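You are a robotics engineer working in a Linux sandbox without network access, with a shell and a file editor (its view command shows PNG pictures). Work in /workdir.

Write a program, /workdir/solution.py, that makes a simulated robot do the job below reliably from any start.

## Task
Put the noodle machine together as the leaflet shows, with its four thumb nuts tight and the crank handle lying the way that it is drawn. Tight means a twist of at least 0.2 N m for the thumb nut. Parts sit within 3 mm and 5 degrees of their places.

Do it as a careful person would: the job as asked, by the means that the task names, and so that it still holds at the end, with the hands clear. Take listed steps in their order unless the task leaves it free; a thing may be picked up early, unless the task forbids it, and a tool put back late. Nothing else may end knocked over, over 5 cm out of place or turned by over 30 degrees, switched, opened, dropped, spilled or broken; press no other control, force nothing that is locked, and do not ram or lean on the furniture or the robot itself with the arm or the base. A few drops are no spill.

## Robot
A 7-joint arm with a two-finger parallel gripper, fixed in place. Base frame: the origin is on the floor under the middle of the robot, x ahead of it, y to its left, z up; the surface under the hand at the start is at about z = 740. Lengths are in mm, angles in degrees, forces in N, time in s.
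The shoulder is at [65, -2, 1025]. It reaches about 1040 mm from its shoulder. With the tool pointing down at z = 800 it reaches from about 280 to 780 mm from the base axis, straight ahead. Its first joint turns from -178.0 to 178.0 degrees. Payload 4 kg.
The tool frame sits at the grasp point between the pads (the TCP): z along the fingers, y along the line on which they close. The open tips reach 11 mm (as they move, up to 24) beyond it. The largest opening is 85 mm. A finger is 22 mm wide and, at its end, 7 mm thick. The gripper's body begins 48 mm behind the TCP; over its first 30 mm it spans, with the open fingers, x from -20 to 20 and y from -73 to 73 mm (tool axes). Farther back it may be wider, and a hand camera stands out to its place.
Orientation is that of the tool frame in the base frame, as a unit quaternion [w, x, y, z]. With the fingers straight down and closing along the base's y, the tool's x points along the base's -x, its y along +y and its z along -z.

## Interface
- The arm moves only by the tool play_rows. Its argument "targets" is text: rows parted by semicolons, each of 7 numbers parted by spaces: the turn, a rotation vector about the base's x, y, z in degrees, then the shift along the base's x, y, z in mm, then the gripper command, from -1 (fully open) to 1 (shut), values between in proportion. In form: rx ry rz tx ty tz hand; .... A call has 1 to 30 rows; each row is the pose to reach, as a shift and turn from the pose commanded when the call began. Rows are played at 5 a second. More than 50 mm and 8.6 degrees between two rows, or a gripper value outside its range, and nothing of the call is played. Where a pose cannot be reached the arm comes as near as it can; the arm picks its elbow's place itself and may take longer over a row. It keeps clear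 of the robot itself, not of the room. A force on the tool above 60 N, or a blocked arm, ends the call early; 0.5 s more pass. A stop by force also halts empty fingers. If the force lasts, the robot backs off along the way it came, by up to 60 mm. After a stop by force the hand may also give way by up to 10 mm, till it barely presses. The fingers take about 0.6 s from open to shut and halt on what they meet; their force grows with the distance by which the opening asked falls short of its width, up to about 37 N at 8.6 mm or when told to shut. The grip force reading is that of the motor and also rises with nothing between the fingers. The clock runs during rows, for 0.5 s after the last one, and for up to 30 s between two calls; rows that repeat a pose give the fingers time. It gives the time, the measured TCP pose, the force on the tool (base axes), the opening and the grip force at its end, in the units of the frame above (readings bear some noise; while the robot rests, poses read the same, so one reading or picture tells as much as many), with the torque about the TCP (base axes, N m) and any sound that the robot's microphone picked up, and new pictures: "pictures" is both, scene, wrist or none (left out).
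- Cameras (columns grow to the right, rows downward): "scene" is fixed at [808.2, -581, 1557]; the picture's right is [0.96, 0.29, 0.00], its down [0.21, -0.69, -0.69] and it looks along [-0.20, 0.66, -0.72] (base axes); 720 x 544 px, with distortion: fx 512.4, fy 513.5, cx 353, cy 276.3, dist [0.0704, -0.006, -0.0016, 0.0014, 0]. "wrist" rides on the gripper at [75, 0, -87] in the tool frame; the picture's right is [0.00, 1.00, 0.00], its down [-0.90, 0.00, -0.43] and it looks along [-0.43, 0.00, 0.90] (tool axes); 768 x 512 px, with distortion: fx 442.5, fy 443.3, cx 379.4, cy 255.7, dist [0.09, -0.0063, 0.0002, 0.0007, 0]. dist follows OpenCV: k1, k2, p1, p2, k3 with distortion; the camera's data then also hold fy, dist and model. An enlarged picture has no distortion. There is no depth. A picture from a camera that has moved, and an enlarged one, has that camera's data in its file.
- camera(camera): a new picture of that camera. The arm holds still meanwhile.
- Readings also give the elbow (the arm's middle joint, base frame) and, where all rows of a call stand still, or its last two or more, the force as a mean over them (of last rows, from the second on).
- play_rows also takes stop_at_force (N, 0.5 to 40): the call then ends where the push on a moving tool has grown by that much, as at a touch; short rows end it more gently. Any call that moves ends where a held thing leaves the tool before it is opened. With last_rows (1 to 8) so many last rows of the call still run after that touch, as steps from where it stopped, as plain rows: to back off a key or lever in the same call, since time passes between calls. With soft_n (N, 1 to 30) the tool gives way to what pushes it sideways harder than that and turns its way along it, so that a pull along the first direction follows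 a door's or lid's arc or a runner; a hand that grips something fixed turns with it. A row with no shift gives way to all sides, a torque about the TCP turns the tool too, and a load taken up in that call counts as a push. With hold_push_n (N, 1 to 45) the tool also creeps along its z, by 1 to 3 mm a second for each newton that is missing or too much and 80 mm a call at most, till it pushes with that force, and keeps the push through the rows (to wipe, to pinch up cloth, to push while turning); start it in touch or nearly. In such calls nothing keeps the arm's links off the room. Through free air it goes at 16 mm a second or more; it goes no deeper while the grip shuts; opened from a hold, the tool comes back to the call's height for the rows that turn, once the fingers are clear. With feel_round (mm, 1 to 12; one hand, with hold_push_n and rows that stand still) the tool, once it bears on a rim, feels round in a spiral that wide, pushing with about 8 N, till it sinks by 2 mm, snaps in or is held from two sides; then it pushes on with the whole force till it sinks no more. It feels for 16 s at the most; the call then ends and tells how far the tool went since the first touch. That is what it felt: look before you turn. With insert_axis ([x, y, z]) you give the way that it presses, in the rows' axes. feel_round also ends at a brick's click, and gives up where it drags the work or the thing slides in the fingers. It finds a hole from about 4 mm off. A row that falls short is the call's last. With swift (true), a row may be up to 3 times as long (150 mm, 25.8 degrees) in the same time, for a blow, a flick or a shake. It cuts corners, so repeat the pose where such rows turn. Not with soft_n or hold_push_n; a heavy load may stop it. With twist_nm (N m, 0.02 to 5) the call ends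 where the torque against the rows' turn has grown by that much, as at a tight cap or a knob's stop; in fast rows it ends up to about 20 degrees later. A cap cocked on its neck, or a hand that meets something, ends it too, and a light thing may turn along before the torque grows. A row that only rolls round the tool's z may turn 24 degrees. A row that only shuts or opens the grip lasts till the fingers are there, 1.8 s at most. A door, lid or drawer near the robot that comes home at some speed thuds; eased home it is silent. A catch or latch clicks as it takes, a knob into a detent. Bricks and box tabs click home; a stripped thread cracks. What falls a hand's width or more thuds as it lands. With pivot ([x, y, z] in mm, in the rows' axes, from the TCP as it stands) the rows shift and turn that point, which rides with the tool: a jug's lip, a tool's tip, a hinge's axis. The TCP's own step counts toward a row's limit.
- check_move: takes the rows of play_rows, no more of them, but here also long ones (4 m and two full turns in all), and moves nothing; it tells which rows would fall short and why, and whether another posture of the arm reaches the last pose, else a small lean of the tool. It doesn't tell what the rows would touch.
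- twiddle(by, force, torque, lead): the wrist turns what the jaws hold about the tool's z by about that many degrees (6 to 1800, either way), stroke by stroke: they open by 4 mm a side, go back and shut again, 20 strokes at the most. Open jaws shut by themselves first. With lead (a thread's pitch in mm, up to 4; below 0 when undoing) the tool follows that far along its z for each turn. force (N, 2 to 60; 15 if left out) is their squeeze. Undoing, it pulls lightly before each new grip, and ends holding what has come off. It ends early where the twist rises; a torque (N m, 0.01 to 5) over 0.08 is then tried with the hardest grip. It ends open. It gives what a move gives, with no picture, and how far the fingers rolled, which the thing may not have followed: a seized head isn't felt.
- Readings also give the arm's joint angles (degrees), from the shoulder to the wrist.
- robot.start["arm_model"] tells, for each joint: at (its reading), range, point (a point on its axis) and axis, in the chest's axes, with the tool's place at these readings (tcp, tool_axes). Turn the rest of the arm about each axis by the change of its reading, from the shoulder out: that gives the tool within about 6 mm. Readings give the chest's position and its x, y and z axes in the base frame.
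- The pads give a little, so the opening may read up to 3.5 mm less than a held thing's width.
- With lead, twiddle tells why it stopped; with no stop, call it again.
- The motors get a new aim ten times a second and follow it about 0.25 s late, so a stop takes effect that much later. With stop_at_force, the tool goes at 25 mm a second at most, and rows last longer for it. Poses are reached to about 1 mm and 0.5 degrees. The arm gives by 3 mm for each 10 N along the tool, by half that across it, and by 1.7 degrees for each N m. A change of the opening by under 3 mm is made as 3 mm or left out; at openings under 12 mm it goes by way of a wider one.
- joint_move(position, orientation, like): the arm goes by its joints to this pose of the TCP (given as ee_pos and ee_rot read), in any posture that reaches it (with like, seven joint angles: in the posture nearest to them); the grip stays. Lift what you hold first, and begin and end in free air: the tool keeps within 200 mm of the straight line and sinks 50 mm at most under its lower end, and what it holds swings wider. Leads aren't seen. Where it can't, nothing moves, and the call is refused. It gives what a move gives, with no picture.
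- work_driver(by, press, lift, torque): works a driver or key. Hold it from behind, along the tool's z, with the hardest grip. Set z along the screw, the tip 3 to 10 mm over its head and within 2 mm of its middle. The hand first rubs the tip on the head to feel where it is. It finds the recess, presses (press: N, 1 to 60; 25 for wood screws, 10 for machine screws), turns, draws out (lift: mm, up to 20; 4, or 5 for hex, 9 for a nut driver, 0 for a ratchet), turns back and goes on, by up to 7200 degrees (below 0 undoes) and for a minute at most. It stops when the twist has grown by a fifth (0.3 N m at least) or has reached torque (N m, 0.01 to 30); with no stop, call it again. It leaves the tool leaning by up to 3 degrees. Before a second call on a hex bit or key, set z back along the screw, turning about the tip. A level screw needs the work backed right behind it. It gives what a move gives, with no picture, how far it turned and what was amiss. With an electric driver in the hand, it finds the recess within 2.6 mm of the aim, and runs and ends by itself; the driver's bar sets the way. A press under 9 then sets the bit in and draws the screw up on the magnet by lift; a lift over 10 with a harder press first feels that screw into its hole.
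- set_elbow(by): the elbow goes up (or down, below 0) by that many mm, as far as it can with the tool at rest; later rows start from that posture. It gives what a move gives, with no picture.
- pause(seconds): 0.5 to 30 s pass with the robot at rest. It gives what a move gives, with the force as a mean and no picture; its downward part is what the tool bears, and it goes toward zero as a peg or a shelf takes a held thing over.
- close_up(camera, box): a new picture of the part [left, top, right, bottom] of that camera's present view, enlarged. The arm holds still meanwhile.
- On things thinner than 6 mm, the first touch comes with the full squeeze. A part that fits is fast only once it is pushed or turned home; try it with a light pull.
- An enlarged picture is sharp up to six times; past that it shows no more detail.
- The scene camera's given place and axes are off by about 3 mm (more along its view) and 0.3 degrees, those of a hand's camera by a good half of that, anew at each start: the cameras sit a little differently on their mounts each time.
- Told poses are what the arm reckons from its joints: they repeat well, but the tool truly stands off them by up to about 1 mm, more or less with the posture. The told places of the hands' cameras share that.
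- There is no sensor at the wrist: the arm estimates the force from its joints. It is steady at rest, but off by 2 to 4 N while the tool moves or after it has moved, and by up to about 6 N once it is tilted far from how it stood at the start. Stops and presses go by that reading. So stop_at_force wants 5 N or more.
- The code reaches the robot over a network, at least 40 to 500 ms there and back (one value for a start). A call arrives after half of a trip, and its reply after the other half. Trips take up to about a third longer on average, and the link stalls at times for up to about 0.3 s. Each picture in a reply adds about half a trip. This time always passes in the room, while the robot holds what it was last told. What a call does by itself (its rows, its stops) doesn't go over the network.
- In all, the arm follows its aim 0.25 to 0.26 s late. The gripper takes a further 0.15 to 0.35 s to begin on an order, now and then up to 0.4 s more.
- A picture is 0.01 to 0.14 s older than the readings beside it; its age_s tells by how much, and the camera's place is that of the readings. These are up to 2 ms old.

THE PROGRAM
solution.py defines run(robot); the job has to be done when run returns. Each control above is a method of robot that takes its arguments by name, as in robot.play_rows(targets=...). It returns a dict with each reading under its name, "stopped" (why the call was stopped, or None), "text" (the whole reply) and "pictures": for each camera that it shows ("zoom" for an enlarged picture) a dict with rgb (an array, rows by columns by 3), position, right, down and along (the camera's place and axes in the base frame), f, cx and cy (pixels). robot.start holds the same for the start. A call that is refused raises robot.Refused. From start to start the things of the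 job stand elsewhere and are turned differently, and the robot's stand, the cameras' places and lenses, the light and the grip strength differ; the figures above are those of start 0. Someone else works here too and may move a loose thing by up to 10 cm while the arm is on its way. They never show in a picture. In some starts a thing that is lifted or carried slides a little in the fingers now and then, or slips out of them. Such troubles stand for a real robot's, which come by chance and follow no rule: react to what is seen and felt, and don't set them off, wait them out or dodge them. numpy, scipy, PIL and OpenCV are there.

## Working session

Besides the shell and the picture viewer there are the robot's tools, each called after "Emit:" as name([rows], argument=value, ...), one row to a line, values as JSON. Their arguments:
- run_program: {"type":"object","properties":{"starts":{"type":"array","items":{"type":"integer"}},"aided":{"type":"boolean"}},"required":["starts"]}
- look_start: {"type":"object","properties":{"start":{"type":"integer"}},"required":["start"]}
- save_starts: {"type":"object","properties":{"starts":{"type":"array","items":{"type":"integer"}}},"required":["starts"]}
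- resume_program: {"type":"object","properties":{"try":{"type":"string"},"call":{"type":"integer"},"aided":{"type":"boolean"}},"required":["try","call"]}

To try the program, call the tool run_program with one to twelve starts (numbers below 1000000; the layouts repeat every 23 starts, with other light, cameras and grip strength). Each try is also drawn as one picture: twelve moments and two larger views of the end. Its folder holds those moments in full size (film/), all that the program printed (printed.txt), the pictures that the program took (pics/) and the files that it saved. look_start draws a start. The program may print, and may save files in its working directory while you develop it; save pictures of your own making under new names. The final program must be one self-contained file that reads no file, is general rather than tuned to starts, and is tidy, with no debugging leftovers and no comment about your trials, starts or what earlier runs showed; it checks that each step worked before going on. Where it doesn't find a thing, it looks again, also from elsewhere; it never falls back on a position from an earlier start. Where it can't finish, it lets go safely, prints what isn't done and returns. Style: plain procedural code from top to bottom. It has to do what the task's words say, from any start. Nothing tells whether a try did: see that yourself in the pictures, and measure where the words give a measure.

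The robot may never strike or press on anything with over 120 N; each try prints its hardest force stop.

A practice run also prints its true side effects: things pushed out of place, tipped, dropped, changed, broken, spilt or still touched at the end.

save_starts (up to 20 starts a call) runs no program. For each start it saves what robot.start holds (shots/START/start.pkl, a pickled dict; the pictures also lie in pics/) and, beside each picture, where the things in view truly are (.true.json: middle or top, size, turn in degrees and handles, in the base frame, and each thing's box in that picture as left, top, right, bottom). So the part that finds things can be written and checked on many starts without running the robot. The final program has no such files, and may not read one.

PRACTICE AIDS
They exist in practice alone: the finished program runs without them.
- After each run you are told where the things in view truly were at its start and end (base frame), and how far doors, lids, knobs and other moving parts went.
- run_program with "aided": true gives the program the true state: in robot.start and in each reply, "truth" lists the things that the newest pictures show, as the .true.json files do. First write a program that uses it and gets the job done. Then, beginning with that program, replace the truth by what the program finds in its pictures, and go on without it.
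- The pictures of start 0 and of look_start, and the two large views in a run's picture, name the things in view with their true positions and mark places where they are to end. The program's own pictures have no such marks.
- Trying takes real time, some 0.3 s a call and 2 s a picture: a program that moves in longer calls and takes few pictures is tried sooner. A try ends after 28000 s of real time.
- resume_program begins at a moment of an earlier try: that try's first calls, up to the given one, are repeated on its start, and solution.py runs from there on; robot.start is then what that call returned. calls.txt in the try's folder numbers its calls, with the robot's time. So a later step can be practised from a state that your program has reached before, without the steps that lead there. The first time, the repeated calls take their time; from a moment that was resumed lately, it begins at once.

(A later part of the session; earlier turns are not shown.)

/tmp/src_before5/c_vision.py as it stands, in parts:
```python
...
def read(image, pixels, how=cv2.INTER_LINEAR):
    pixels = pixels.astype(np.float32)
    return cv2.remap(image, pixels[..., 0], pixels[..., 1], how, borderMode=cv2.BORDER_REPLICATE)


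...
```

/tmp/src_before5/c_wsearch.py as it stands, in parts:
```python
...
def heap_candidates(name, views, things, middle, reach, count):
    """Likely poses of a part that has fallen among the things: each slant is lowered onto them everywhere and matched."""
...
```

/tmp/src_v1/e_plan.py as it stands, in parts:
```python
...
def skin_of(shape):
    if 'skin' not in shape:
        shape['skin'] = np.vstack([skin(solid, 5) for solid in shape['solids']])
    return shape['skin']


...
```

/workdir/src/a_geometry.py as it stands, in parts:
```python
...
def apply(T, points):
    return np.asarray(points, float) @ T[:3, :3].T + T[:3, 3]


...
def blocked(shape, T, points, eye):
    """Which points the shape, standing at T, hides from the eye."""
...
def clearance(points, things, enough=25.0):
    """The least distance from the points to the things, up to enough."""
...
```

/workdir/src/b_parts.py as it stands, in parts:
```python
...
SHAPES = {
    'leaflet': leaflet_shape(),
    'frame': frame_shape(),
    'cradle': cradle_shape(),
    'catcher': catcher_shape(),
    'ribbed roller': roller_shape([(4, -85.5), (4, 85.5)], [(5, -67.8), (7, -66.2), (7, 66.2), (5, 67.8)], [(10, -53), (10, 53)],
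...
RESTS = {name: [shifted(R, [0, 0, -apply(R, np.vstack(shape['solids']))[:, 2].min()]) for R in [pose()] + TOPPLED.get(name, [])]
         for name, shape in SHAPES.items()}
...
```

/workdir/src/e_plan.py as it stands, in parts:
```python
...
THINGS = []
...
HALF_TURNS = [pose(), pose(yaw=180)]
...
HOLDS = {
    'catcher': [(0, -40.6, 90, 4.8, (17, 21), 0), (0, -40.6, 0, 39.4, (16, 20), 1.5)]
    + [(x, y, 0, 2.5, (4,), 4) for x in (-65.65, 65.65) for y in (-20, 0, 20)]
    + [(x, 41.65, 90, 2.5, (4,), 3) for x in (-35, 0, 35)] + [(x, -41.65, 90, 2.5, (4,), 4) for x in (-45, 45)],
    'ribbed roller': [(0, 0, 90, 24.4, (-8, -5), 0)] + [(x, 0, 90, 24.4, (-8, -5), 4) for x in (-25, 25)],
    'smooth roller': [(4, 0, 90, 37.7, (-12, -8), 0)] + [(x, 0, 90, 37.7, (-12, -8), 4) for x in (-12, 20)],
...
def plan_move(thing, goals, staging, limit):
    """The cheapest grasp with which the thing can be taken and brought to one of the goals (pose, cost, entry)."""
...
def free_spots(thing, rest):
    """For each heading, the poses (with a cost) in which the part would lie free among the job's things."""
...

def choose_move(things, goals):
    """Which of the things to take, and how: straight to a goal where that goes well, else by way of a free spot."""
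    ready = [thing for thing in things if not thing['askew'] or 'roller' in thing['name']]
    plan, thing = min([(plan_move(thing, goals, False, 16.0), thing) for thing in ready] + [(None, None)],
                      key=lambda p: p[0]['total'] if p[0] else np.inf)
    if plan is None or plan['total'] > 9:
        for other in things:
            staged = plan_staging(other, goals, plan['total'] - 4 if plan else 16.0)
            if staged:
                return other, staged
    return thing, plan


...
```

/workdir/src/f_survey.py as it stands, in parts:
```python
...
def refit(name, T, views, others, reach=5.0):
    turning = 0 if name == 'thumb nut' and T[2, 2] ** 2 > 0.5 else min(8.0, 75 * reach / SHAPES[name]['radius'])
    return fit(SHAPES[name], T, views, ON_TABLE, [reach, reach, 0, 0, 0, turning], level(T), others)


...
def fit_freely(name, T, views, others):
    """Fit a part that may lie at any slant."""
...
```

```bash
cd /workdir && cat src/f_survey.py
```

```text
# ---------------------------------------------------------------- moving about and looking

COUNTS = {'frame': 1, 'cradle': 1, 'catcher': 1, 'finger guard': 1, 'feed chute': 1, 'crank handle': 1, 'clamp bar': 2,
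          'bearing block': 4, 'thumb nut': 4}
# Where to look from: degrees beside the frame, radius and lean of the hand.
OVERVIEW = [(36, 400, 22), (0, 420, 22), (-34, 480, 22), (-30, 700, 32), (0, 680, 28), (28, 680, 32)]
OUTSKIRTS = [(52, 620, 22), (18, 330, 10), (-18, 350, 10), (-55, 520, 22), (-48, 700, 32), (-15, 740, 38)]
OVERHEAD = 1070.0
SEEN = 0.3
IN_NOTCHES = [5, 0.02, 0.02, 0.01, 0.01, 0.01]


def check_load():
    """Make sure that the fingers still have what they took."""
    thing = STATE['held']
    if thing is not None and STATE['width'] < STATE['hold'] - min(4.0, 0.6 * STATE['hold']):
        note('  SLIPPED', STATE['width'], STATE['hold'], np.round(STATE['tool'][:3, 3]), 't=%.1f' % STATE['reply']['time'], 'thud' in STATE['reply']['text'])
        thing.update(T=STATE['tool'] @ STATE['in hand'], lost=True)
        STATE['held'] = None
        raise Trouble('the %s slipped out of the fingers' % thing['name'])


def drive(path, pace):
    """Follow a path through free air, and keep the elbow up."""
    reply = follow(path, pace)
    note('  drive', reply['stopped'], np.round(pose_error(path[-1]), 1), np.round(reply['joint angles'])) if reply['stopped'] or pose_error(path[-1])[0] > 3 else None
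    check_load()
    q = joints_for(path[-1])
    if q is not None and reply['elbow'][2] < STATE['shoulder'][2] + UPPER_ARM * np.cos(np.radians(q[1])) - 25 and not reply['stopped']:
        take_reading(STATE['robot'].set_elbow(by=300))
        check_load()
    if reply['stopped'] or pose_error(path[-1])[0] > 8:
        raise Trouble('the arm was stopped on its way')


def travel(goal):
    """Take the empty hand to a pose by the lowest way that keeps it well clear of everything."""
    points, things = carried_points(), obstacles()
    low = max(STATE['tool'][2, 3], goal[2, 3])
    for rise, inward in ((0, 0), (25, 0), (50, 0), (80, 0), (110, 0), (80, 70), (150, 0), (150, 80), (220, 60), (300, 100)):
        height = min(low + rise, max(low, 1150))
        path = route(goal, height, inward)
        swept = [apply(T, points) for T in path if T[2, 3] > height - 0.1]
        if all(p[:, 2].min() > TABLE + 50 and clearance(p, things, 20) >= 20 for p in swept):
            break
    drive(path, 44.0)


def carry(goal):
    """Bring the load gently to a place straight above the goal."""
    drive(low_route(goal), 16.0)


def look():
    reply = STATE['robot'].camera(camera='wrist')
    note_truth(reply)
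    view = make_view(reply['pictures']['wrist'])
    view.update(T=view['told'] @ STATE['camera error'], hand=[(hand_shape(STATE['width']), STATE['tool'])])
    if STATE['held'] is not None:
        view['hand'].append((STATE['held']['shape'], STATE['tool'] @ STATE['in hand']))
    return view


def look_from(T):
    travel(T)
    return look()


def aimed_at(point, distance, twist=0.0):
    """A tool pose whose camera has the point in the middle of its picture, leaning as far as the arm's length asks."""
    azimuth, radius = to_polar(pose(*point), 0)[:2]
    for lean in (0, 10, 20, 30, 40):
        T = from_polar([azimuth, radius, point[2], 0, -lean, twist]) @ pose(*-apply(WRIST_CAMERA, [0, -0.12 * distance, distance]))
        if np.linalg.norm(wrist_from_shoulder(T)) < FULL_STRETCH + 20:
            break
    return within_reach(T)


def look_over(stations):
    return [look_from(within_reach(from_polar([STATE['azimuth'] + side, radius, OVERHEAD, 0, -lean, 0])))
            for side, radius, lean in stations]


def level(T):
    """Axes at T that are turned only about the upright."""
    return pose(*T[:3, 3], heading(T, 0 if abs(T[2, 0]) < 0.7 else 1))


def refit(name, T, views, others, reach=5.0):
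    turning = 0 if name == 'thumb nut' and T[2, 2] ** 2 > 0.5 else min(8.0, 75 * reach / SHAPES[name]['radius'])
    return fit(SHAPES[name], T, views, ON_TABLE, [reach, reach, 0, 0, 0, turning], level(T), others)


def overlaps(name, T, things):
    """Whether a part at T would lie in or under one of the things."""
    points = apply(T, SHAPES[name]['points'][::4])
    return any(blocked(shape, place, points, T[:3, 3] + [0, 0, 5000]).mean() > 0.15 for shape, place in things)


def matches(name, search, count, rest=UPRIGHT, left_out=None):
    """Fitted poses of the part that lie clear of the known things, the best first."""
    things, found = obstacles(left_out), []
    for T in candidates(name, rest, search, count):
        if not overlaps(name, T, things):
            found.append(refit(name, T, search['views'], search['blockers']))
    return sorted(found, key=lambda match: -match[1])


def green_spot(scene):
    red, green, blue = np.moveaxis(scene['rgb'], 2, 0)
    mask = ((green > 1.35 * red) & (green > 1.08 * blue) & (green > 25) & (blue > 0.9 * red)).astype(np.uint8)
    count, _, stats, middles = cv2.connectedComponentsWithStats(cv2.morphologyEx(mask, cv2.MORPH_CLOSE, np.ones((5, 5))))
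    if count > 1 and stats[1:, cv2.CC_STAT_AREA].max() > 1000:
        return on_plane(scene, middles[1 + np.argmax(stats[1:, cv2.CC_STAT_AREA])], TABLE + 35)[0]
    return None


def find_leaflet(scene, middle, views):
    """The leaflet is paler and warmer than the table round the frame."""
    around = np.vstack([ring(radius, *middle[:2], TABLE) for radius in (170, 190, 210)])
    tint = np.log((scene['rgb'] + 3) / (np.median(read(scene['rgb'], project(scene, around)[None])[0], axis=0) + 3))
    warmth = tint[..., 0] - tint[..., 2]
    paper = ((tint[..., 1] > -0.35) & (warmth > 0.035) & (warmth < 0.4) & (tint[..., 0] - tint[..., 1] < 0.17)).astype(np.uint8)
    for operation, size in ((cv2.MORPH_OPEN, 3), (cv2.MORPH_CLOSE, 21), (cv2.MORPH_OPEN, 31), (cv2.MORPH_DILATE, 11)):
        paper = cv2.morphologyEx(paper, operation, np.ones((size, size)))
    found = []
    for mask in (paper, np.ones_like(paper)):
        search = search_area([dict(scene, directions=edge_directions(scene) * mask[..., None])], middle, 560)
        for T in candidates('leaflet', UPRIGHT, search, 6):
            T, score = fit(SHAPES['leaflet'], T, [scene], [40, 8, 3, 0.3, 0.3, 3], [50, 6, 0, 0, 0, 2])
            T, more = fit(SHAPES['leaflet'], pose(*T[:2, 3], TABLE, heading(T)), views, ON_TABLE, [16, 12, 0, 0, 0, 2])
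            found.append((T, score + more))
    T, score = max(found, key=lambda match: match[1])
    note('leaflet', np.round(T[:3, 3]), round(heading(T)), np.round([f[1] for f in found], 2))
    return T if score > 0.5 else None


def calibrate(frame, views):
    """Find how the wrist camera sits on its mount from the frame as it shows from several sides."""
    seen = []
    for view in views:
        T, score = fit(frame['shape'], frame['T'], [view], [5, 5, 5, 2, 2, 2], [4, 4, 0, 0, 0, 1])
        if score > 0.3 and len(visible_edges(frame['shape'], T, view)) > 500:
            seen.append((view['told'], inverse(view['T']) @ T))

    def misfit(x):
        T = frame['T'] @ nudge(x[6:])
        errors = [step_of(inverse(T) @ told @ nudge(x[:6]) @ relative) / [0.5, 0.5, 0.5, 0.1, 0.1, 0.1] for told, relative in seen]
        return np.concatenate(errors + [x[:6] / [1.2, 1.2, 1.2, 0.15, 0.15, 0.15], [(T[2, 3] - TABLE) / 0.4], T[2, :2] / 0.0005])

    x = least_squares(misfit, np.zeros(12), loss='soft_l1').x
    note('calibration', len(seen), np.round(x, 2), round(float(np.std(misfit(x))), 2))
    STATE['camera error'], frame['T'] = nudge(x[:6]), frame['T'] @ nudge(x[6:])
    for view in views:
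        view['T'] = view['told'] @ STATE['camera error']


def fit_roller(name, T, views, others):
    """A roller in its notches may lie either way round and a little to one side."""
    tries = [fit(SHAPES[name], T @ S, views, IN_NOTCHES, [7, 0, 0, 0, 0, 0], others=others) for S in HALF_TURNS]
    note('  roller', name, [(np.round((inverse(T) @ U)[0, 3], 1), round(float(s), 2)) for U, s in tries])
    return max(tries, key=lambda match: match[1])


def fit_freely(name, T, views, others):
    """Fit a part that may lie at any slant."""
    shape = SHAPES[name]
    angle = min(8.0, 400 / shape['radius'])
    T = fit(shape, T, views, [4, 4, 4, 2 * angle, 2 * angle, angle], [4, 4, 5, 0, 0, 0], pose(*middle_of(name, T)), others)[0]
    T, score = fit(shape, T, views, [4, 4, 4, angle, angle, angle], None, pose(*middle_of(name, T)), others)
    return shifted(T, [0, 0, max(0, TABLE - apply(T, skin_of(shape))[:, 2].min())]), score


def refit_thing(thing, views, reach):
    """A thing's pose fitted anew, with the freedom that its way of lying leaves it, and how well the views show it there."""
    name, T, others = thing['name'], thing['T'], obstacles(thing)
    if thing['askew']:
        T = fit_freely(name, T, views + thing['askew'], others)[0]
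        return T, fit(thing['shape'], T, views, [0.5] * 6, others=others)[1]
    if thing['on'] is not None:
        return fit(thing['shape'], T, views, IN_NOTCHES, [2.5, 0, 0, 0, 0, 0], others=others)
    return refit(name, T, views, others, reach)


def least_score(name):
    """The share of its edges that a thing has to show; rollers mirror their surroundings and show few."""
    return 0.15 if 'roller' in name else 0.24 if name == 'frame' else SEEN


def trust(wanted, point, near=15):
    """A place counts for less each time that what was wanted there has turned out to be missing."""
    return 0.7 ** sum(missing == wanted and np.linalg.norm(point - place) < near for missing, place in STATE['misses'])


def big_things():
    return [(t['shape'], t['T']) for t in THINGS if not t['lost'] and t['shape']['radius'] > 120]


def lost_things(*names):
    return [thing for thing in THINGS if thing['lost'] and thing['on'] is None and (not names or thing['name'] in names)]


def find_lost(views, middle, reach, *names):
    """Search the table round the middle for the things whose places are not known."""
    search = search_area(views, middle, reach, big_things())
    for name in dict.fromkeys(thing['name'] for thing in lost_things(*names)):
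        lost = lost_things(name)
        rests = RESTS[name] if any(thing['fallen'] for thing in lost) else RESTS[name][:1]
        found = [(T, score * trust(name, middle_of(name, T))) for rest in rests for T, score in matches(name, search, 2 * len(lost) + 3, rest)]
        note('  find', name, [(*np.round(T[:2, 3]).astype(int).tolist(), round(heading(T)), round(float(s), 2)) for T, s in sorted(found, key=lambda match: -match[1])[:6]])
        for T, score in sorted(found, key=lambda match: -match[1]):
            if lost and score > max(0.24, least_score(name)) and not overlaps(name, T, obstacles()):
                lost[-1]['askew'] = []
                move_thing(lost.pop(), tidied(name, T))


def find_fallen(thing, views, point):
    """The likeliest place of a part that is gone from near the point: on the table, in a notch, or askew on other things."""
    name, things, frame, cradle = thing['name'], obstacles(), named('frame')[0], named('cradle')[0]
    search = search_area(views, point, 300, big_things())
    found = [(1.15 * score, T, None, []) for rest in RESTS[name] for T, score in matches(name, search, 5, rest)]
    for kind, y, z in CRADLE_NOTCHES:
        if kind == name and not overlaps(name, cradle['T'] @ pose(0, y, z), obstacles(cradle)):
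            T, score = fit_roller(name, cradle['T'] @ pose(0, y, z), views, things)
            found.append((1.5 * score, T, cradle, []))
    if max([match[0] * trust(name, middle_of(name, match[1])) for match in found], default=0) < 0.46:
        seats = [frame['T'] @ pose(*place) @ S for kind, place in STEPS if kind == name and not filled(place) for S in HALF_TURNS]
        for T in seats + heap_candidates(name, views, things, point, 150, 16):
            T, score = fit_freely(name, T, views, things)
            found.append((score, T, None, views))
    note('  fallen', name, [(round(float(m[0]), 2), *np.round(middle_of(name, m[1])).astype(int).tolist(), round(float(m[1][2, 2]), 1), 'notch' if m[2] else 'askew' if m[3] else 'table') for m in sorted(found, key=lambda m: -m[0])[:5]])
    return max([(match[0] * trust(name, middle_of(name, match[1])), *match[1:]) for match in found], key=lambda match: match[0])


def filled(place):
    return any(thing['on'] is named('frame')[0] and thing.get('place') == place for thing in THINGS)


def search_table(views):
    """Search the whole table for what is lost, from more and more places."""
    for stations in (OVERVIEW, OUTSKIRTS)[len(views) > 0:]:
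        if lost_things():
            views = views + look_over(stations)
            find_lost(views, STATE['middle'], 640)


def review(point):
    """Look round a point anew: follow the things that have shifted and search for those that are gone."""
    views = [look_from(aimed_at([*point[:2], TABLE + 20], 380, twist)) for twist in (0, 80, -80)]
    for thing in THINGS:
        if not thing['lost'] and thing['name'] != 'leaflet' and thing['on'] is not named('frame')[0]:
            if np.linalg.norm(thing['T'][:2, 3] - point[:2]) < 150 + thing['shape']['radius'] and in_sight(thing, thing['T'], views):
                T, score = refit_thing(thing, views, 5.0)
                note('  review', thing['name'], np.round(step_of(inverse(thing['T']) @ T), 1), round(score, 2))
                move_thing(thing, T) if score > least_score(thing['name']) else lose(thing)
    find_lost(views, point, 300, 'frame', 'cradle')
    if lost_things('frame', 'cradle'):
        search_table([])
    guesses = []
    for thing in lost_things(*ENTRY, 'bearing block', 'crank handle'):
        score, T, on, askew = find_fallen(thing, views, point)
        thing.update(T=tidied(thing['name'], T), on=on if score > SEEN else None, askew=askew, fallen=True, lost=score <= SEEN)
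        guesses += [thing] * bool(0.15 < score <= SEEN)
    search_table([])
    for thing in guesses:
        thing['lost'] = False


def in_sight(thing, place, views):
    """Whether most of the thing, if it stood at this place, would show in one of the views."""
    points, others = apply(place, thing['shape']['points'][::5]), obstacles(thing)
    for view in views:
        shown = in_picture(view, project(view, points))
        for shape, T in view['hand'] + others:
            shown &= ~blocked(shape, T, points, view['T'][:3, 3])
        if shown.mean() > 0.55:
            return True
    return False


def find_surely(thing, views, reach):
    """Find a thing without which the job can't begin."""
    find_lost(views, STATE['middle'], reach, thing['name'])
    if thing['lost']:
        views += look_over(OUTSKIRTS)
        find_lost(views, STATE['middle'], 640, thing['name'])
    if thing['lost']:
        raise Trouble('the %s is nowhere to be seen' % thing['name'])


def survey(scene):
    """Look the table over and list the frame, the leaflet and the parts."""
    for name, count in COUNTS.items():
        for _ in range(count):
            add_thing(name)
    frame, cradle, middle = named('frame')[0], named('cradle')[0], green_spot(scene)
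    STATE['middle'] = np.array([550.0, 200.0, TABLE]) if middle is None else middle
    STATE['trouble spot'] = STATE['middle']
    STATE['azimuth'] = to_polar(pose(*STATE['middle']), 0)[0]
    views = look_over(OVERVIEW)
    find_surely(frame, views, 300)
    STATE['middle'] = apply(frame['T'], frame['shape']['middle'])
    leaflet = find_leaflet(scene, STATE['middle'], views)
    if leaflet is not None:
        add_thing('leaflet', leaflet)
    views += [look_from(aimed_at(apply(frame['T'], [10, -10, 50]), 370, twist)) for twist in (100, 0, -100)]
    calibrate(frame, views)
    find_surely(cradle, views, 640)
    for name, y, z in CRADLE_NOTCHES:
        add_thing(name, fit_roller(name, cradle['T'] @ pose(0, y, z), views, obstacles())[0], cradle)
    find_lost(views, STATE['middle'], 640)
    search_table(views)
    corners = np.vstack([apply(T, np.vstack(shape['solids'])) for shape, T in obstacles()])
    STATE['work area'] = ConvexHull(corners[corners[:, 2] < TABLE + 5, :2]).equations
```

```bash
cd /workdir && cat src/g_handle.py src/h_job.py src/z_dev.py
```

```text
# ---------------------------------------------------------------- taking and setting down


def feel_to(T, force=10.0):
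    """Move gently to a pose; tells whether the hand met something on the way."""
    stopped = follow([T], 5.0, stop_at_force=force)['stopped']
    check_load()
    return bool(stopped)


def raise_hand(height):
    free = shifted(STATE['tool'], 20 * way_out(STATE['tool']) * (STATE['held'] is None))
    rest = height - (free - STATE['tool'])[2, 3]
    follow([within_reach(shifted(free, [0, 0, h])) for h in np.linspace(0, rest, 5)], 25.0 if STATE['held'] is None else 10.0)
    check_load()


def give_up_on(thing, why):
    STATE['misses'].append((thing['name'], middle_of(thing['name'], thing['T'])))
    lose(thing)
    raise Trouble(why)


def sight(thing):
    """Make sure from close by that a loose thing lies where it is thought to, and refine its pose."""
    view, name, was = look(), thing['name'], thing['T']
    if thing['on'] is not None:
        cradle = thing['on']
        T, score = refit_thing(cradle, [view], 4.0)
        note('  cradle', np.round(step_of(inverse(cradle['T']) @ T), 1), round(score, 2))
        if score < SEEN:
            lose(cradle)
            raise Trouble('the cradle is not where it was')
        move_thing(cradle, T)
    T, score = refit_thing(thing, [view], 6.0)
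    if thing['on'] is None and not thing['askew']:
        search = search_area([view], was[:3, 3], 60 + thing['shape']['radius'])
        for rest in RESTS[name] if thing['fallen'] else RESTS[name][:1]:
            for U, rival in matches(name, search, 3, rest, thing)[:1]:
                note('  rival', np.round(middle_of(name, U) - middle_of(name, was), 1), np.round(U[2, :3], 1), round(rival, 2))
                if rival > (1.15 if U[2, :3] @ T[2, :3] > 0.9 else 1.0) * score and in_sight(thing, U, [view]):
                    T, score = U, rival
    note('  sight', name, np.round(step_of(inverse(was) @ T), 1), round(score, 2))
    if score < 0.85 * least_score(name):
        give_up_on(thing, 'the %s is not where it was' % name)
    move_thing(thing, tidied(name, T))


def mark_load(thing, grasp):
    """Learn where the gripped part's edges show while it still lies as it was seen; later pictures are held against these."""
    tool, shape = STATE['tool'], thing['shape']
    T = tool @ inverse(grasp['G']) if thing['askew'] else thing['T']
    view, others = look(), obstacles(thing)
    U, score = fit(shape, T, [view], [1, 1, 0.05, 0.02, 0.02, 0.5], [2.5, 2.5, 0, 0, 0, 0], level(shifted(T, tool[:3, 3] - T[:3, 3])), others)
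    note('  gripped', np.round(step_of(inverse(tool) @ U @ grasp['G']), 1), round(score, 2))
    T = U if score > 0.2 else tool @ inverse(grasp['G'])
    index = visible_edges(shape, T, view, others)
    marks = {key: shape[key][index] for key in ('points', 'tangent', 'n1', 'n2', 'length')}
    if len(index) > 5:
        profile = edge_profiles(shape, T, view, index, 6)
        offset, merit = nearest_edges(profile, 1.3)
        size = (profile['points'] - view['T'][:3, 3]) @ view['T'][:3, 2] / view['lens'][0]
        marks['points'] = apply(inverse(T), profile['points'] + (offset * size)[:, None] * profile['normal'] @ view['T'][:3, :2].T)
        marks = {key: values[merit > 0.2] for key, values in marks.items()}
    note('  marks', len(marks['points']), 'of', len(index))
    STATE.update({'held': thing, 'hold': STATE['width'], 'in hand': inverse(tool) @ T, 'as taken': inverse(tool) @ T,
                  'marks': dict(shape, **marks, sharp=np.ones(len(marks['points']), bool), radius=0)})
    thing.update(on=None, askew=[])


def take(thing, plan):
    """Look at a part from close by and grip it. Returns False where it turns out to need another grasp."""
    STATE['grip'] = -1.0
    for _ in range(3):
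        travel(look_pose(thing['T'] @ plan['G']))
        sight(thing)
        cost, opening = rate_pick(thing, plan)
        T = thing['T'] @ plan['G']
        if cost + strain(T) > 25:
            return False
        if pose_error(look_pose(T))[0] < 12 and pose_error(look_pose(T))[1] < 10:
            break
    set_opening(opening)
    follow([shifted(T, [0, 0, 45])], 20.0)
    met = feel_to(T)
    note('  down', met, np.round(step_of(inverse(T) @ STATE['tool']), 1))
    if met and pose_error(T)[0] > 2.5:
        give_up_on(thing, 'the fingers met something at the ' + thing['name'])
    settle(T)
    reply = set_opening(plan['width'] - 14 if plan['width'] > 27 else 0)
    note('  closed', reply['grip_width'], reply['gripper_force'], np.round(step_of(inverse(T) @ STATE['tool']), 1), reply['force'], 't=%.1f' % reply['time'])
    if not max(1.2, plan['width'] - 3.6) < STATE['width'] < plan['width'] + 2.5:
        set_opening(max(opening, STATE['width'] + 4))
        lose(thing)
        raise Trouble('the fingers missed the ' + thing['name'])
    mark_load(thing, plan)
    return True


def sight_load(view):
    """See how the part sits in the fingers: it may have slid down along the pads, or turned between them."""
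    thing, tool = STATE['held'], STATE['tool']
    pads = tool @ pose(z=tip_length(STATE['hold']) - 6)
    pads[:3, :3] = np.column_stack([np.cross(tool[:3, 1], way_out(tool)), tool[:3, 1], way_out(tool)])
    turning = 1.0 if thing['name'] == 'finger guard' else 0.15
    tries = [fit(STATE['marks'], tool @ STATE['in hand'], [dict(view, hand=[])], [0.15 * k, 0.15, 0.4 * k, turning, 0.4 * k, turning], reach, pads)
             for k, reach in ((1, None), (3, [6, 0, 14, 0, 24, 0]))]
    T, score = tries[1] if tries[1][1] > 1.25 * tries[0][1] else tries[0]
    note('  load', [(np.round(step_of(inverse(pads) @ U @ inverse(tool @ STATE['as taken']) @ pads), 1), round(float(s), 2)) for U, s in tries])
    if score > 0.2:
        STATE['in hand'], view['hand'] = inverse(tool) @ T, view['hand'][:1] + [(thing['shape'], T)]


def sight_frame(view):
    frame = named('frame')[0]
    T = shifted(frame['T'], [0, 0, TABLE - frame['T'][2, 3]])
    T, score = fit(frame['shape'], T, [view], [1, 1, 0.25, 0.001, 0.001, 0.08], [4, 4, 0, 0, 0, 1.5], others=obstacles(frame))
    note('  frame', np.round(step_of(inverse(frame['T']) @ T), 2), round(score, 2))
    if score < 0.2:
        lose(frame)
        raise Trouble('the frame is not where it was')
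    move_thing(frame, T)


def line_up(seat, offset):
    """Hold the part at the offset from its seat (both in the frame's axes), as the camera sees the two."""
    frame = named('frame')[0]
    for _ in range(4):
        view = look()
        sight_load(view)
        sight_frame(view)
        T = frame['T'] @ shifted(seat, offset) @ inverse(STATE['in hand'])
        if joints_for(T) is None or pose_error(T)[1] > 12:
            raise Trouble('the %s has turned too far in the fingers' % STATE['held']['name'])
        off, turned = pose_error(T)
        if off > 5:
            settle(shifted(T, [0, 0, max(0, STATE['tool'][2, 3] - T[2, 3])]), 1.5, 1.0)
            if feel_to(T) and pose_error(T)[0] > 3:
                raise Trouble('something is in the way over the frame')
        settle(T)
        check_load()
        if off < 1.5 and turned < 1:
            break


def let_go():
    thing = STATE['held']
    thing.update(T=STATE['tool'] @ STATE['in hand'], lost=False)
    set_opening(release_width(STATE['hold']))
    STATE['held'] = None


def set_down(goal):
    """Stand the held part on the table."""
    thing = STATE['held']
    carry(goal @ inverse(STATE['in hand']))
    sight_load(look())
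    T = goal @ inverse(STATE['in hand'])
    if joints_for(T) is None or not clears_table(shifted(T, [0, 0, 4]), STATE['hold']):
        T = shifted(STATE['tool'], [0, 0, TABLE - apply(STATE['tool'], carried_points())[:, 2].min()])
    settle(shifted(T, [0, 0, max(10, STATE['tool'][2, 3] - T[2, 3])]), 1.5, 1.0)
    met = feel_to(shifted(T, [0, 0, -2]), 7.0)
    note('  set down', met, np.round(STATE['tool'][:3, 3] - T[:3, 3], 1))
    if STATE['tool'][2, 3] > T[2, 3] + 15:
        STATE['misses'].append(('room', middle_of(thing['name'], goal)))
        raise Trouble('something is in the way on the table')
    let_go()
    thing['T'] = goal
    raise_hand(50)


def put_aside():
    """Stand the held part on a free spot, upright if that can be done with this grip."""
    thing, G, options = STATE['held'], inverse(STATE['in hand']), []
    thing['T'] = STATE['tool'] @ STATE['in hand']
    for rank, rest in enumerate(rest @ S for rest in RESTS[thing['name']] for S in HALF_TURNS):
        for same_heading in free_spots(thing, rest) if (rest @ G)[2, 2] < -0.5 else []:
            options += [(cost + strain(T @ G) + 3 * bool(rank > 1) + 20 * (1 - trust('room', middle_of(thing['name'], T), 50)), T) for T, cost in same_heading[::5]]
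    options = sorted(options, key=lambda option: option[0])[:40]
    rated = [(cost + min(20, rate_place(thing, shifted(T @ G, [0, 0, 3]), STATE['hold'], DROPS[:1])[0]), T) for cost, T in options]
    if not rated:
        raise Trouble('there is no room to put the %s down' % thing['name'])
    set_down(min(rated, key=lambda option: option[0])[1])
    thing['fallen'] = True


# ---------------------------------------------------------------- fitting the parts


def insert(name, seat, entry, drop):
    """Bring the held part from its entry to its seat; where it catches, look again and feel for the way in."""
    frame, way = named('frame')[0], entry / np.linalg.norm(entry)
    slack = {'thumb nut': 9.0, 'crank handle': 3.0}.get(name, 4.0)
    for attempt in range(4):
        line_up(seat, entry)
        outward = frame['T'][:3, :3] @ way
        T = shifted(frame['T'] @ seat @ inverse(STATE['in hand']), drop * outward)
        met = feel_to(shifted(T, -1.5 * outward * (drop == 0)))
        note('  placed', met, np.round(frame['T'][:3, :3].T @ (STATE['tool'][:3, 3] - T[:3, 3]), 1), STATE['reply']['force'])
        if (STATE['tool'][:3, 3] - T[:3, 3]) @ outward > slack and (attempt > 0 or name == 'crank handle') and drop == 0:
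            play([STATE['tool']] * 5, hold_push_n=10, feel_round=4, insert_axis=list(-outward))
            check_load()
            note('  felt', np.round(frame['T'][:3, :3].T @ (STATE['tool'][:3, 3] - T[:3, 3]), 1), STATE['reply']['stopped'])
        left = (STATE['tool'][:3, 3] - T[:3, 3]) @ outward
        if left < slack:
            return
        follow([shifted(STATE['tool'], (np.linalg.norm(entry) - left - drop) * outward)], 8.0)
        check_load()
    raise Trouble('the %s does not go in' % name)


def turn_nut(seat, calls, **options):
    """Twiddle the nut on its stud until that stops, with the finger tips kept just over the bar. Tells why it stopped."""
    for _ in range(calls):
        reply = take_reading(STATE['robot'].twiddle(force=20, **options))
        note('  twiddle', np.round(STATE['tool'][:3, 3] - seat[:3, 3], 1), reply.get('fingers rolled'), reply['grip_width'], reply['stopped'])
        if reply['stopped']:
            return reply['stopped']
        STATE['grip'] = grip_command(36)
        feel_to(shifted(STATE['tool'], seat[:3, 3] - (4.5 + tip_length(25)) * STATE['tool'][:3, 2] - STATE['tool'][:3, 3]))
    return ''


def screw_down(nut, seat):
    """Turn a nut that sits on its stud until it is tight."""
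    STATE['held'] = None
    nut.update(T=seat, lost=False)
    ending = turn_nut(seat, 8, by=1800, torque=0.35, lead=1.0)
    set_opening(38)
    twist = re.search(r'at about ([\d.]+) N m', ending)
    return 'rose to the torque' in ending or bool(twist) and float(twist.group(1)) >= 0.27


def screw_off(nut, seat):
    """Take a nut that did not tighten off its stud again."""
    feel_to(shifted(STATE['tool'], seat[:3, 3] - (4.5 + tip_length(25)) * STATE['tool'][:3, 2] - STATE['tool'][:3, 3]))
    turn_nut(seat, 5, by=-1800, torque=0.6, lead=-1.0)
    if not 21 < STATE['width'] < 28:
        set_opening(38)
        lose(nut)
        raise Trouble('the thumb nut has left its stud')
    STATE['grip'] = 1.0
    nut['T'] = shifted(seat, STATE['tool'][:3, 3] + (4.5 + tip_length(25)) * STATE['tool'][:3, 2] - seat[:3, 3])
    mark_load(nut, {'G': inverse(nut['T']) @ STATE['tool']})
    if feel_to(shifted(STATE['tool'], [0, 0, 20]), 12.0):
        let_go()
    raise Trouble('the thumb nut does not tighten')


def misfit(name, T, place):
    """How far a pose is from a place in the frame, as a share of what may be allowed."""
    seat = named('frame')[0]['T'] @ pose(*place)
    axes = [0] if 'roller' in name else [2] if name == 'thumb nut' else [0, 2]
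    cosines = (seat[:3, axes] * T[:3, axes]).sum(0)
    cosines[0] = cosines[0] if name in SYMMETRIES and name != 'ribbed roller' else abs(cosines[0])
    off = apply(T, SOCKET_END) - apply(seat, SOCKET_END) if name == 'crank handle' else middle_of(name, T) - middle_of(name, seat)
    return max(np.linalg.norm(off) / 3.0, np.degrees(np.arccos(min(1.0, cosines.min()))) / (7.0 if name == 'crank handle' else 5.0))


def sits_rightly(thing, place):
    """See that the part which was let go sits at its place."""
    view = look()
    sight_frame(view)
    name, seat = thing['name'], thing['T']
    if name == 'crank handle':
        seat = seat @ pose(*SOCKET_END, roll=3.0) @ pose(*-SOCKET_END)
    T, score = fit(thing['shape'], seat, [view], [0.3, 0.3, 1, 0.3, 0.3, 0.3], [0, 0, 12, 0, 0, 0], level(seat), obstacles(thing))
    note('  check', np.round(step_of(inverse(level(seat)) @ T @ inverse(seat) @ level(seat)), 1), round(score, 2), 'misfit %.2f' % misfit(name, T, place))
    return score > 0.6 * least_score(name) and misfit(name, T, place) < 1


def fit_part(name, place):
    """Bring one more part of this kind to its place, or to a handier spot on the way there."""
    frame = named('frame')[0]
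    loose = [thing for thing in named(name) if thing['on'] is not frame and not thing['lost']]
    if frame['lost'] or not loose:
        raise Trouble('the %s is not to be found' % ('frame' if frame['lost'] else name))
    for thing in loose:
        if name != 'thumb nut' and misfit(name, thing['T'], place) < 1:
            thing.update(on=frame, place=place, askew=[])
            return
    thing, plan = choose_move(loose, goals_for(name, place))
    if plan is None:
        raise Trouble('there is no way to bring the %s to its place' % name)
    note('STEP', name, place, 'staging %s cost %.1f drop %d opening %d width %.1f' % tuple(plan[k] for k in ('staging', 'total', 'drop', 'opening', 'width')), 'lean %d' % np.degrees(np.arccos(-(thing['T'] @ plan['G'])[2, 2] * 0.99999)), np.round(thing['T'][:3, 3]), np.round(thing['T'][2, :3], 1), '->', np.round(plan['goal'][2, :3], 1), 't=%.0f' % STATE['reply']['time'])
    STATE['trouble spot'] = thing['T'][:3, 3]
    seat, entry = inverse(frame['T']) @ plan['goal'], entry_of(name, place)
    if not take(thing, plan):
        return
    if plan['staging']:
        set_down(plan['goal'])
        return
    carry(frame['T'] @ shifted(seat, entry + [0, 0, 15]) @ inverse(STATE['in hand']))
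    STATE['trouble spot'] = apply(frame['T'], place)
    insert(name, seat, entry, plan['drop'])
    if name != 'thumb nut':
        let_go()
    elif not screw_down(thing, frame['T'] @ pose(*place)):
        screw_off(thing, frame['T'] @ pose(*place))
    thing.update(T=frame['T'] @ (pose(*place) if name == 'thumb nut' else seat), on=frame, place=place)
    raise_hand(60)
    if not sits_rightly(thing, place):
        lose(thing)
        raise Trouble('the %s does not sit rightly' % name)


def recover():
    """After trouble: free the hand, and see how things now stand."""
    if STATE['held'] is not None:
        put_aside()
    else:
        raise_hand(60)
    STATE['grip'] = -1.0
    lost = [thing['T'][:3, 3] for thing in lost_things() if thing['T'] is not None]
    review(lost[0] if lost else STATE['trouble spot'])


# ---------------------------------------------------------------- the job

STEPS = ([('catcher', (0, -79.5, 14)), ('ribbed roller', (0, -83, 48)), ('ribbed roller', (0, -57, 48))]
         + [('bearing block', (x, 0, 32)) for x in (-75, 75)] + [('smooth roller', (0, 0, 58))]
         + [('bearing block', (x, 0, 71)) for x in (-75, 75)] + [('smooth roller', (0, 0, 97))]
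         + [('clamp bar', (x, 0, 111)) for x in (-75, 75)] + [('thumb nut', (x, y, 121)) for x, y in STUDS]
         + [('finger guard', (0, -100, 74)), ('feed chute', (0, 72, 70)), ('crank handle', (128, 0, 49))])


def do_step(name, place):
    """Go on until the place is filled; after each trouble, first see how things stand."""
    unsettled = False
    for _ in range(12):
        try:
            if unsettled:
                recover()
                unsettled = False
            fit_part(name, place)
            if filled(place):
                return True
        except (Trouble, STATE['robot'].Refused) as trouble:
            print('%s: %s' % (name, trouble))
            note('TROUBLE', trouble, 't=%.0f' % STATE['reply']['time'])
            unsettled = True
    return False


def run(robot):
    STATE.update({'robot': robot, 'grip': -1.0, 'held': None, 'camera error': np.eye(4), 'misses': [],
                  'shoulder': np.array(robot.start['chest position']) + [60, 0, 0]})
    take_reading(robot.start)
    survey(make_view(robot.start['pictures']['scene']))
    for number, (name, place) in enumerate(STEPS):
        checkpoint(number)
        if not do_step(name, place):
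            print('Not done:', ', '.join(step[0] for step in STEPS[number:]))
            break
    raise_hand(80)


def note(*words):
    print(*words, file=open('log.txt', 'a'))


def note_truth(reply):
    STATE['looks'] = STATE.get('looks', 0) + 1
    note('  look', STATE['looks'], 't=%.1f' % STATE['reply']['time'])
    last = STATE.setdefault('truth', {})
    if reply.get('truth'):
        import json
        print(json.dumps({'look': STATE['looks'], 'truth': reply['truth'], 'known': [(t['name'], t['lost'], None if t['T'] is None else np.round(t['T'], 4).tolist()) for t in THINGS],
                          'held': STATE['held'] and (STATE['held']['name'], np.round(STATE['tool'] @ STATE['in hand'], 4).tolist()), 'width': STATE['width']}, default=lambda o: np.asarray(o).tolist()), file=open('truth.jsonl', 'a'))


def checkpoint(number):
    import pickle
    things = [dict(t, shape=None, askew=[], on=None if t['on'] is None else t['on']['name']) for t in THINGS]
    pickle.dump((things, {k: v for k, v in STATE.items() if k not in ('robot', 'reply', 'held', 'marks')}, STATE['reply']['time']), open('state%02d.pkl' % number, 'wb'))
```

```bash
cd /workdir && python3 - <<'EOF'
import re
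p='src/f_survey.py'; s=open(p).read()
s=s.replace('''def overlaps(name, T, things):
    """Whether a part at T would lie in or under one of the things."""
    points = apply(T, SHAPES[name]['points'][::4])
    return any(blocked(shape, place, points, T[:3, 3] + [0, 0, 5000]).mean() > 0.15 for shape, place in things)
''','''def sinks_in(name, T, things):
    """Whether a part at T would lie partly inside one of the things."""
    points = np.vstack([skin_of(SHAPES[name])] + [solid.mean(0) for solid in SHAPES[name]['solids']])
    return clearance(apply(T, points), things, 1.0) < -4


def overlaps(name, T, things):
    """Whether a part at T would lie in or under one of the things."""
    points = apply(T, SHAPES[name]['points'][::4])
    return any(blocked(shape, place, points, T[:3, 3] + [0, 0, 5000]).mean() > 0.15 for shape, place in things)
''')
s=s.replace('''            found.append(refit(name, T, search['views'], search['blockers']))
    return sorted(found, key=lambda match: -match[1])
''','''            found.append(refit(name, T, search['views'], search['blockers']))
    return sorted((match for match in found if not sinks_in(name, match[0], things)), key=lambda match: -match[1])
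''')
s=s.replace('''        for T in seats + heap_candidates(name, views, things, point, 150, 16):
            T, score = fit_freely(name, T, views, things)
            found.append((score, T, None, views))
''','''        for number, T in enumerate(seats + heap_candidates(name, views, things, point, 150, 16)):
            T, score = fit_freely(name, T, views, things)
            found.append((score * (number < len(seats) or not sinks_in(name, T, things)), T, None, views))
''')
open(p,'w').write(s)

p='src/e_plan.py'; s=open(p).read()
s=s.replace('''def choose_move(things, goals):''','''def plan_clearing(things):
    """A move that takes a loose part away from beside one of the things."""
    for thing, other in itertools.product(things, THINGS):
        if other is not thing and other['name'] in HOLDS and other['on'] is None and not other['lost']:
            if clearance(apply(thing['T'], skin_of(thing['shape'])), [(other['shape'], other['T'])]) < 25:
                spots = [(T, cost, [0, 0, 20]) for rest in RESTS[other['name']] for S in HALF_TURNS
                         for same_heading in free_spots(other, rest @ S) for T, cost in same_heading[:30:10]]
                plan = plan_move(other, spots, True, 26.0)
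                if plan:
                    return other, plan
    return None, None


def choose_move(things, goals):''')
s=s.replace('''                return other, staged
    return thing, plan
''','''                return other, staged
    return (thing, plan) if plan else plan_clearing(things)
''')
open(p,'w').write(s)
EOF
sed -n 1,200p dev/mock.py | head -220
```

```text
# crude offline stand-in for the robot: only to exercise the program's branches
# usage: python3 dev/mock.py LAYOUT [first_step] [event ...]   events: move:N:dx:dy:dyaw (at Nth approach), drop:N:rest, slide:N:dz:pitch, frame:N:dx:dy
import sys, os, pickle, runpy, time, glob, numpy as np, cv2
exec(open('/workdir/dev/tools.py').read())
layout, first, events = int(sys.argv[1]), int(sys.argv[2]), [e.split(':') for e in sys.argv[3:]]
os.makedirs('/tmp/mock%d' % layout, exist_ok=True); os.chdir('/tmp/mock%d' % layout); open('log.txt', 'w')
P = {}; exec(compile(open('/workdir/solution.py').read(), 'solution.py', 'exec'), P)
globals().update({k: P[k] for k in 'pose inverse apply nudge shifted SHAPES hand_shape clearance skin_of WRIST_CAMERA joints_for ConvexHull Rotation turn heading tip_length step_of STEPS box'.split()})
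rng = np.random.default_rng(layout)
W = [{'name': n, 'T': T.copy()} for n, T in pickle.load(open('/workdir/dev/worlds.pkl', 'rb'))[layout]]
F = [t for t in W if t['name'] == 'frame'][0]
while sum(t['name'] == 'thumb nut' for t in W) < 4:
    T = F['T'] @ pose(rng.uniform(-200, 420), rng.uniform(-200, -60)); 
    if clearance(apply(T, skin_of(SHAPES['thumb nut'])), [(SHAPES[t['name']], t['T']) for t in W], 40) >= 35 and 340 < np.hypot(T[0, 3] - 60, T[1, 3]) < 760: W.append({'name': 'thumb nut', 'T': T})
FACES = {}
def faces(key, shape):
    if key not in FACES:
        FACES[key] = []
        for s in shape['solids']:
            h = ConvexHull(s); FACES[key].append((s[h.simplices], h.equations[:, :3]))
    return FACES[key]
COL = {'frame': (40, 110, 80), 'bearing block': (170, 130, 40), 'finger guard': (190, 50, 40), 'catcher': (235, 235, 230), 'clamp bar': (50, 50, 55), 'cradle': (190, 150, 90), 'leaflet': (230, 225, 210), 'hand': (30, 30, 30)}
class Refused(Exception): pass
class Robot:
    Refused = Refused
    def __init__(s):
        s.tool, s.width, s.held, s.t, s.picks, s.turns, s.near = pose(248, 387, 1051, 180) @ pose(roll=180), 85.0, None, 0.0, 0, 0, 0
        s.start = s.reply(); s.start['pictures'] = {'scene': loadpic(glob.glob('/workdir/shots/%d/pics/*scene.png' % layout)[0])}
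    def reply(s, stopped=None, **more):
        x, y, z, w = Rotation.from_matrix(s.tool[:3, :3]).as_quat(); q = joints_for(s.tool) if 'shoulder' in P['STATE'] else None
        s.t += 1
        return dict({'time': s.t, 'ee_pos': list(s.tool[:3, 3]), 'ee_rot': [w, x, y, z], 'grip_width': s.width, 'gripper_force': 0, 'force': [0, 0, 0], 'wrist_torque': [0, 0, 0], 'stopped': stopped, 'text': '',
                     'joint angles': list(q) if q is not None else [0] * 7, 'elbow': [0, 0, 1500], 'chest position': [0, 0, 1025.0]}, **more)
    def others(s): return [(SHAPES[t['name']], t['T']) for t in W if t is not s.held]
    def release(s, rest=None):
        t, s.held = s.held, None; sh = SHAPES[t['name']]
        for n, p in STEPS:
            d = (inverse(F['T'] @ pose(*p)) @ t['T'])[:3, 3]
            if n == t['name'] and np.hypot(*d[:2]) < 3 and -3 < d[2] < 17 and rest is None:
                t['T'][:3, 3] = (F['T'] @ pose(*p))[:3, 3]; t['in'] = True; return
        if rest is not None: t['T'] = pose(*t['T'][:2, 3] + rng.uniform(-20, 20, 2), 800, heading(t['T']) + 20, *rest)
        t['T'][2, 3] -= apply(t['T'], np.vstack(sh['solids']))[:, 2].min() - 740
    def play_rows(s, targets, stop_at_force=None, **o):
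        rows = np.array([r.split() for r in targets.split(';')], float); base = s.tool.copy(); assert len(rows) <= 30
        d = np.diff(np.vstack([np.zeros(7), rows]), axis=0)
        if np.linalg.norm(d[:, 3:6], axis=1).max() > 50.01 or np.linalg.norm(d[:, :3], axis=1).max() > 12: raise Refused('row too long')
        for r in rows:
            T = shifted(base, r[3:6]); T[:3, :3] = turn(r[:3]) @ base[:3, :3]
            moving = np.linalg.norm(T[:3, 3] - s.tool[:3, 3]) > 0.5
            if moving and T[2, 3] < 1000:
                pts = apply(T, hand_shape(s.width)['skin'])
                if s.held and not s.held['name'] in ('thumb nut', 'clamp bar', 'finger guard', 'feed chute', 'crank handle'): pts = np.vstack([pts, apply(T @ s.inhand, skin_of(SHAPES[s.held['name']]))])
                hit = [t['name'] for t in W if t is not s.held and clearance(pts, [(SHAPES[t['name']], t['T'])], 1) < -2.6]
                if hit or pts[:, 2].min() < 737:
                    print('   mock: contact', hit, 'guarded' if stop_at_force else 'UNGUARDED', np.round(T[:3, 3])); return s.reply('force')
            s.tool = T
            if s.held:
                s.held['T'] = T @ s.inhand
                for e in events:
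                    if e[0] in ('drop', 'slide', 'frame') and int(e[1]) == s.picks and T[2, 3] > s.z0 + 9 and np.linalg.norm(T[:2, 3] - s.xy0) > (0 if e[0] == "slide" else 25):
                        print('   mock:', e); e[1] = -1
                        if e[0] == 'drop': s.release([float(v) for v in e[2:4]]); s.width = 0.0; return s.reply('the held thing left the tool')
                        if e[0] == 'slide': s.inhand = pose(0, 0, float(e[2]), pitch=float(e[3])) @ s.inhand
                        if e[0] == 'frame':
                            for t in W:
                                if t is F or t.get('in'): t['T'] = shifted(t['T'], [float(e[2]), float(e[3]), 0])
            want = (1 - r[6]) * 42.5
            if want > s.width + 1:
                s.width = want
                if s.held: s.release()
            elif want < s.width - 1 and not s.held:
                while s.width > want and not s.held:
                    s.width = max(want, s.width - 0.5); z = tip_length(s.width)
                    pads = [apply(T, [(x, k * s.width / 2, z - h) for x in np.arange(-11, 12, 2.) for h in np.arange(0, 36, 2.)]) for k in (-1, 1)]
                    for t in W:
                        if np.linalg.norm(t['T'][:3, 3] - T[:3, 3]) < 200 and all(clearance(p, [(SHAPES[t['name']], t['T'])], 2) < 0.3 for p in pads) or \
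                           np.linalg.norm(t['T'][:3, 3] - T[:3, 3]) < 200 and sum(clearance(p, [(SHAPES[t['name']], t['T'])], 4) for p in pads) < 0.2:
                            s.held, s.inhand, s.z0, s.xy0 = t, inverse(T) @ t["T"], T[2, 3], T[:2, 3]; s.picks += 1; t['in'] = False
        return s.reply()
    def twiddle(s, **o):
        s.turns += 1
        if s.held: s.release()
        s.width = 38.0
        return s.reply('the twist at the wrist rose to the torque asked for' if s.turns % 3 == 0 else None, **{'fingers rolled': 750.0})
    def set_elbow(s, **o): return s.reply()
    def pause(s, **o): return s.reply()
    def camera(s, camera):
        if camera == 'scene': return s.reply(pictures=s.start['pictures'])
        if not s.held and s.tool[2, 3] < 880 and s.width > 80:
            s.near += 1
            for e in events:
                if e[0] == 'move' and int(e[1]) == s.near:
                    t = min((t for t in W if not t.get('in') and t is not F), key=lambda t: np.linalg.norm(apply(t['T'], SHAPES[t['name']]['middle']) - (s.tool @ pose(z=85))[:3, 3]))
                    group = [u for u in W if u['name'] == 'cradle' or 'roller' in u['name'] and not u.get('in')] if t['name'] == 'cradle' or 'roller' in t['name'] else [t]
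                    M = pose(*t['T'][:3, 3] + [float(e[2]), float(e[3]), 0], float(e[4])) @ pose(*-t['T'][:3, 3])
                    for u in group: u['T'] = M @ u['T']
                    print('   mock: moved', t['name'])
        C = s.tool @ WRIST_CAMERA; k = 2; im = np.full((512 * k, 768 * k, 3), (150, 152, 160), np.uint8); polys = []
        for key, shape, T in [(t['name'], SHAPES[t['name']], t['T']) for t in W] + [(('hand', round(s.width)), hand_shape(s.width), s.tool)]:
            M = inverse(C) @ T
            for tri, n in faces(key, shape):
                p = tri @ M[:3, :3].T + M[:3, 3]; shade = 0.7 + 0.3 * (n @ T[:3, :3].T) @ [0.5, 0.3, 0.8]
                ok = (((n @ M[:3, :3].T) * p[:, 0]).sum(1) < 0) & (p[..., 2].min(1) > 5)
                order = apply(T, tri.reshape(-1, 3))[:, 2].min() * 1000 + apply(T, tri.reshape(-1, 3))[:, 2].max() * 300 - np.linalg.norm(p.mean((0, 1))) * 30
                polys += [(order, ((q[:, :2] / q[:, 2:] * 442.5 + [379.4, 255.7] + 0.5) * k - 0.5) * 16, np.array(COL.get(key if isinstance(key, str) else 'hand', (105, 100, 100))) * g) for q, g in zip(p[ok], shade[ok])]
        for _, q, c in sorted(polys, key=lambda p: p[0]):
            if abs(q).max() < 1e6: cv2.fillConvexPoly(im, q.astype(np.int32), c.tolist(), cv2.LINE_8, 4)
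        im = np.clip(cv2.resize(im, (768, 512), interpolation=cv2.INTER_AREA) + rng.normal(0, 1.5, (512, 768, 3)), 0, 255).astype(np.uint8)
        cv2.imwrite('%03d.png' % s.t, im[..., ::-1])
        return s.reply(pictures={'wrist': {'rgb': im, 'position': C[:3, 3], 'right': C[:3, 0], 'down': C[:3, 1], 'along': C[:3, 2], 'f': 442.5, 'cx': 379.4, 'cy': 255.7}})
if first: P['STEPS'][:] = P['STEPS'][:first] if first > 0 else P['STEPS'][first:]
t0 = time.time(); P['run'](Robot())
print('mock', layout, 'placed', sum(bool(t.get('in')) for t in W), 'of', len(STEPS), '%.0fs' % (time.time() - t0))
```

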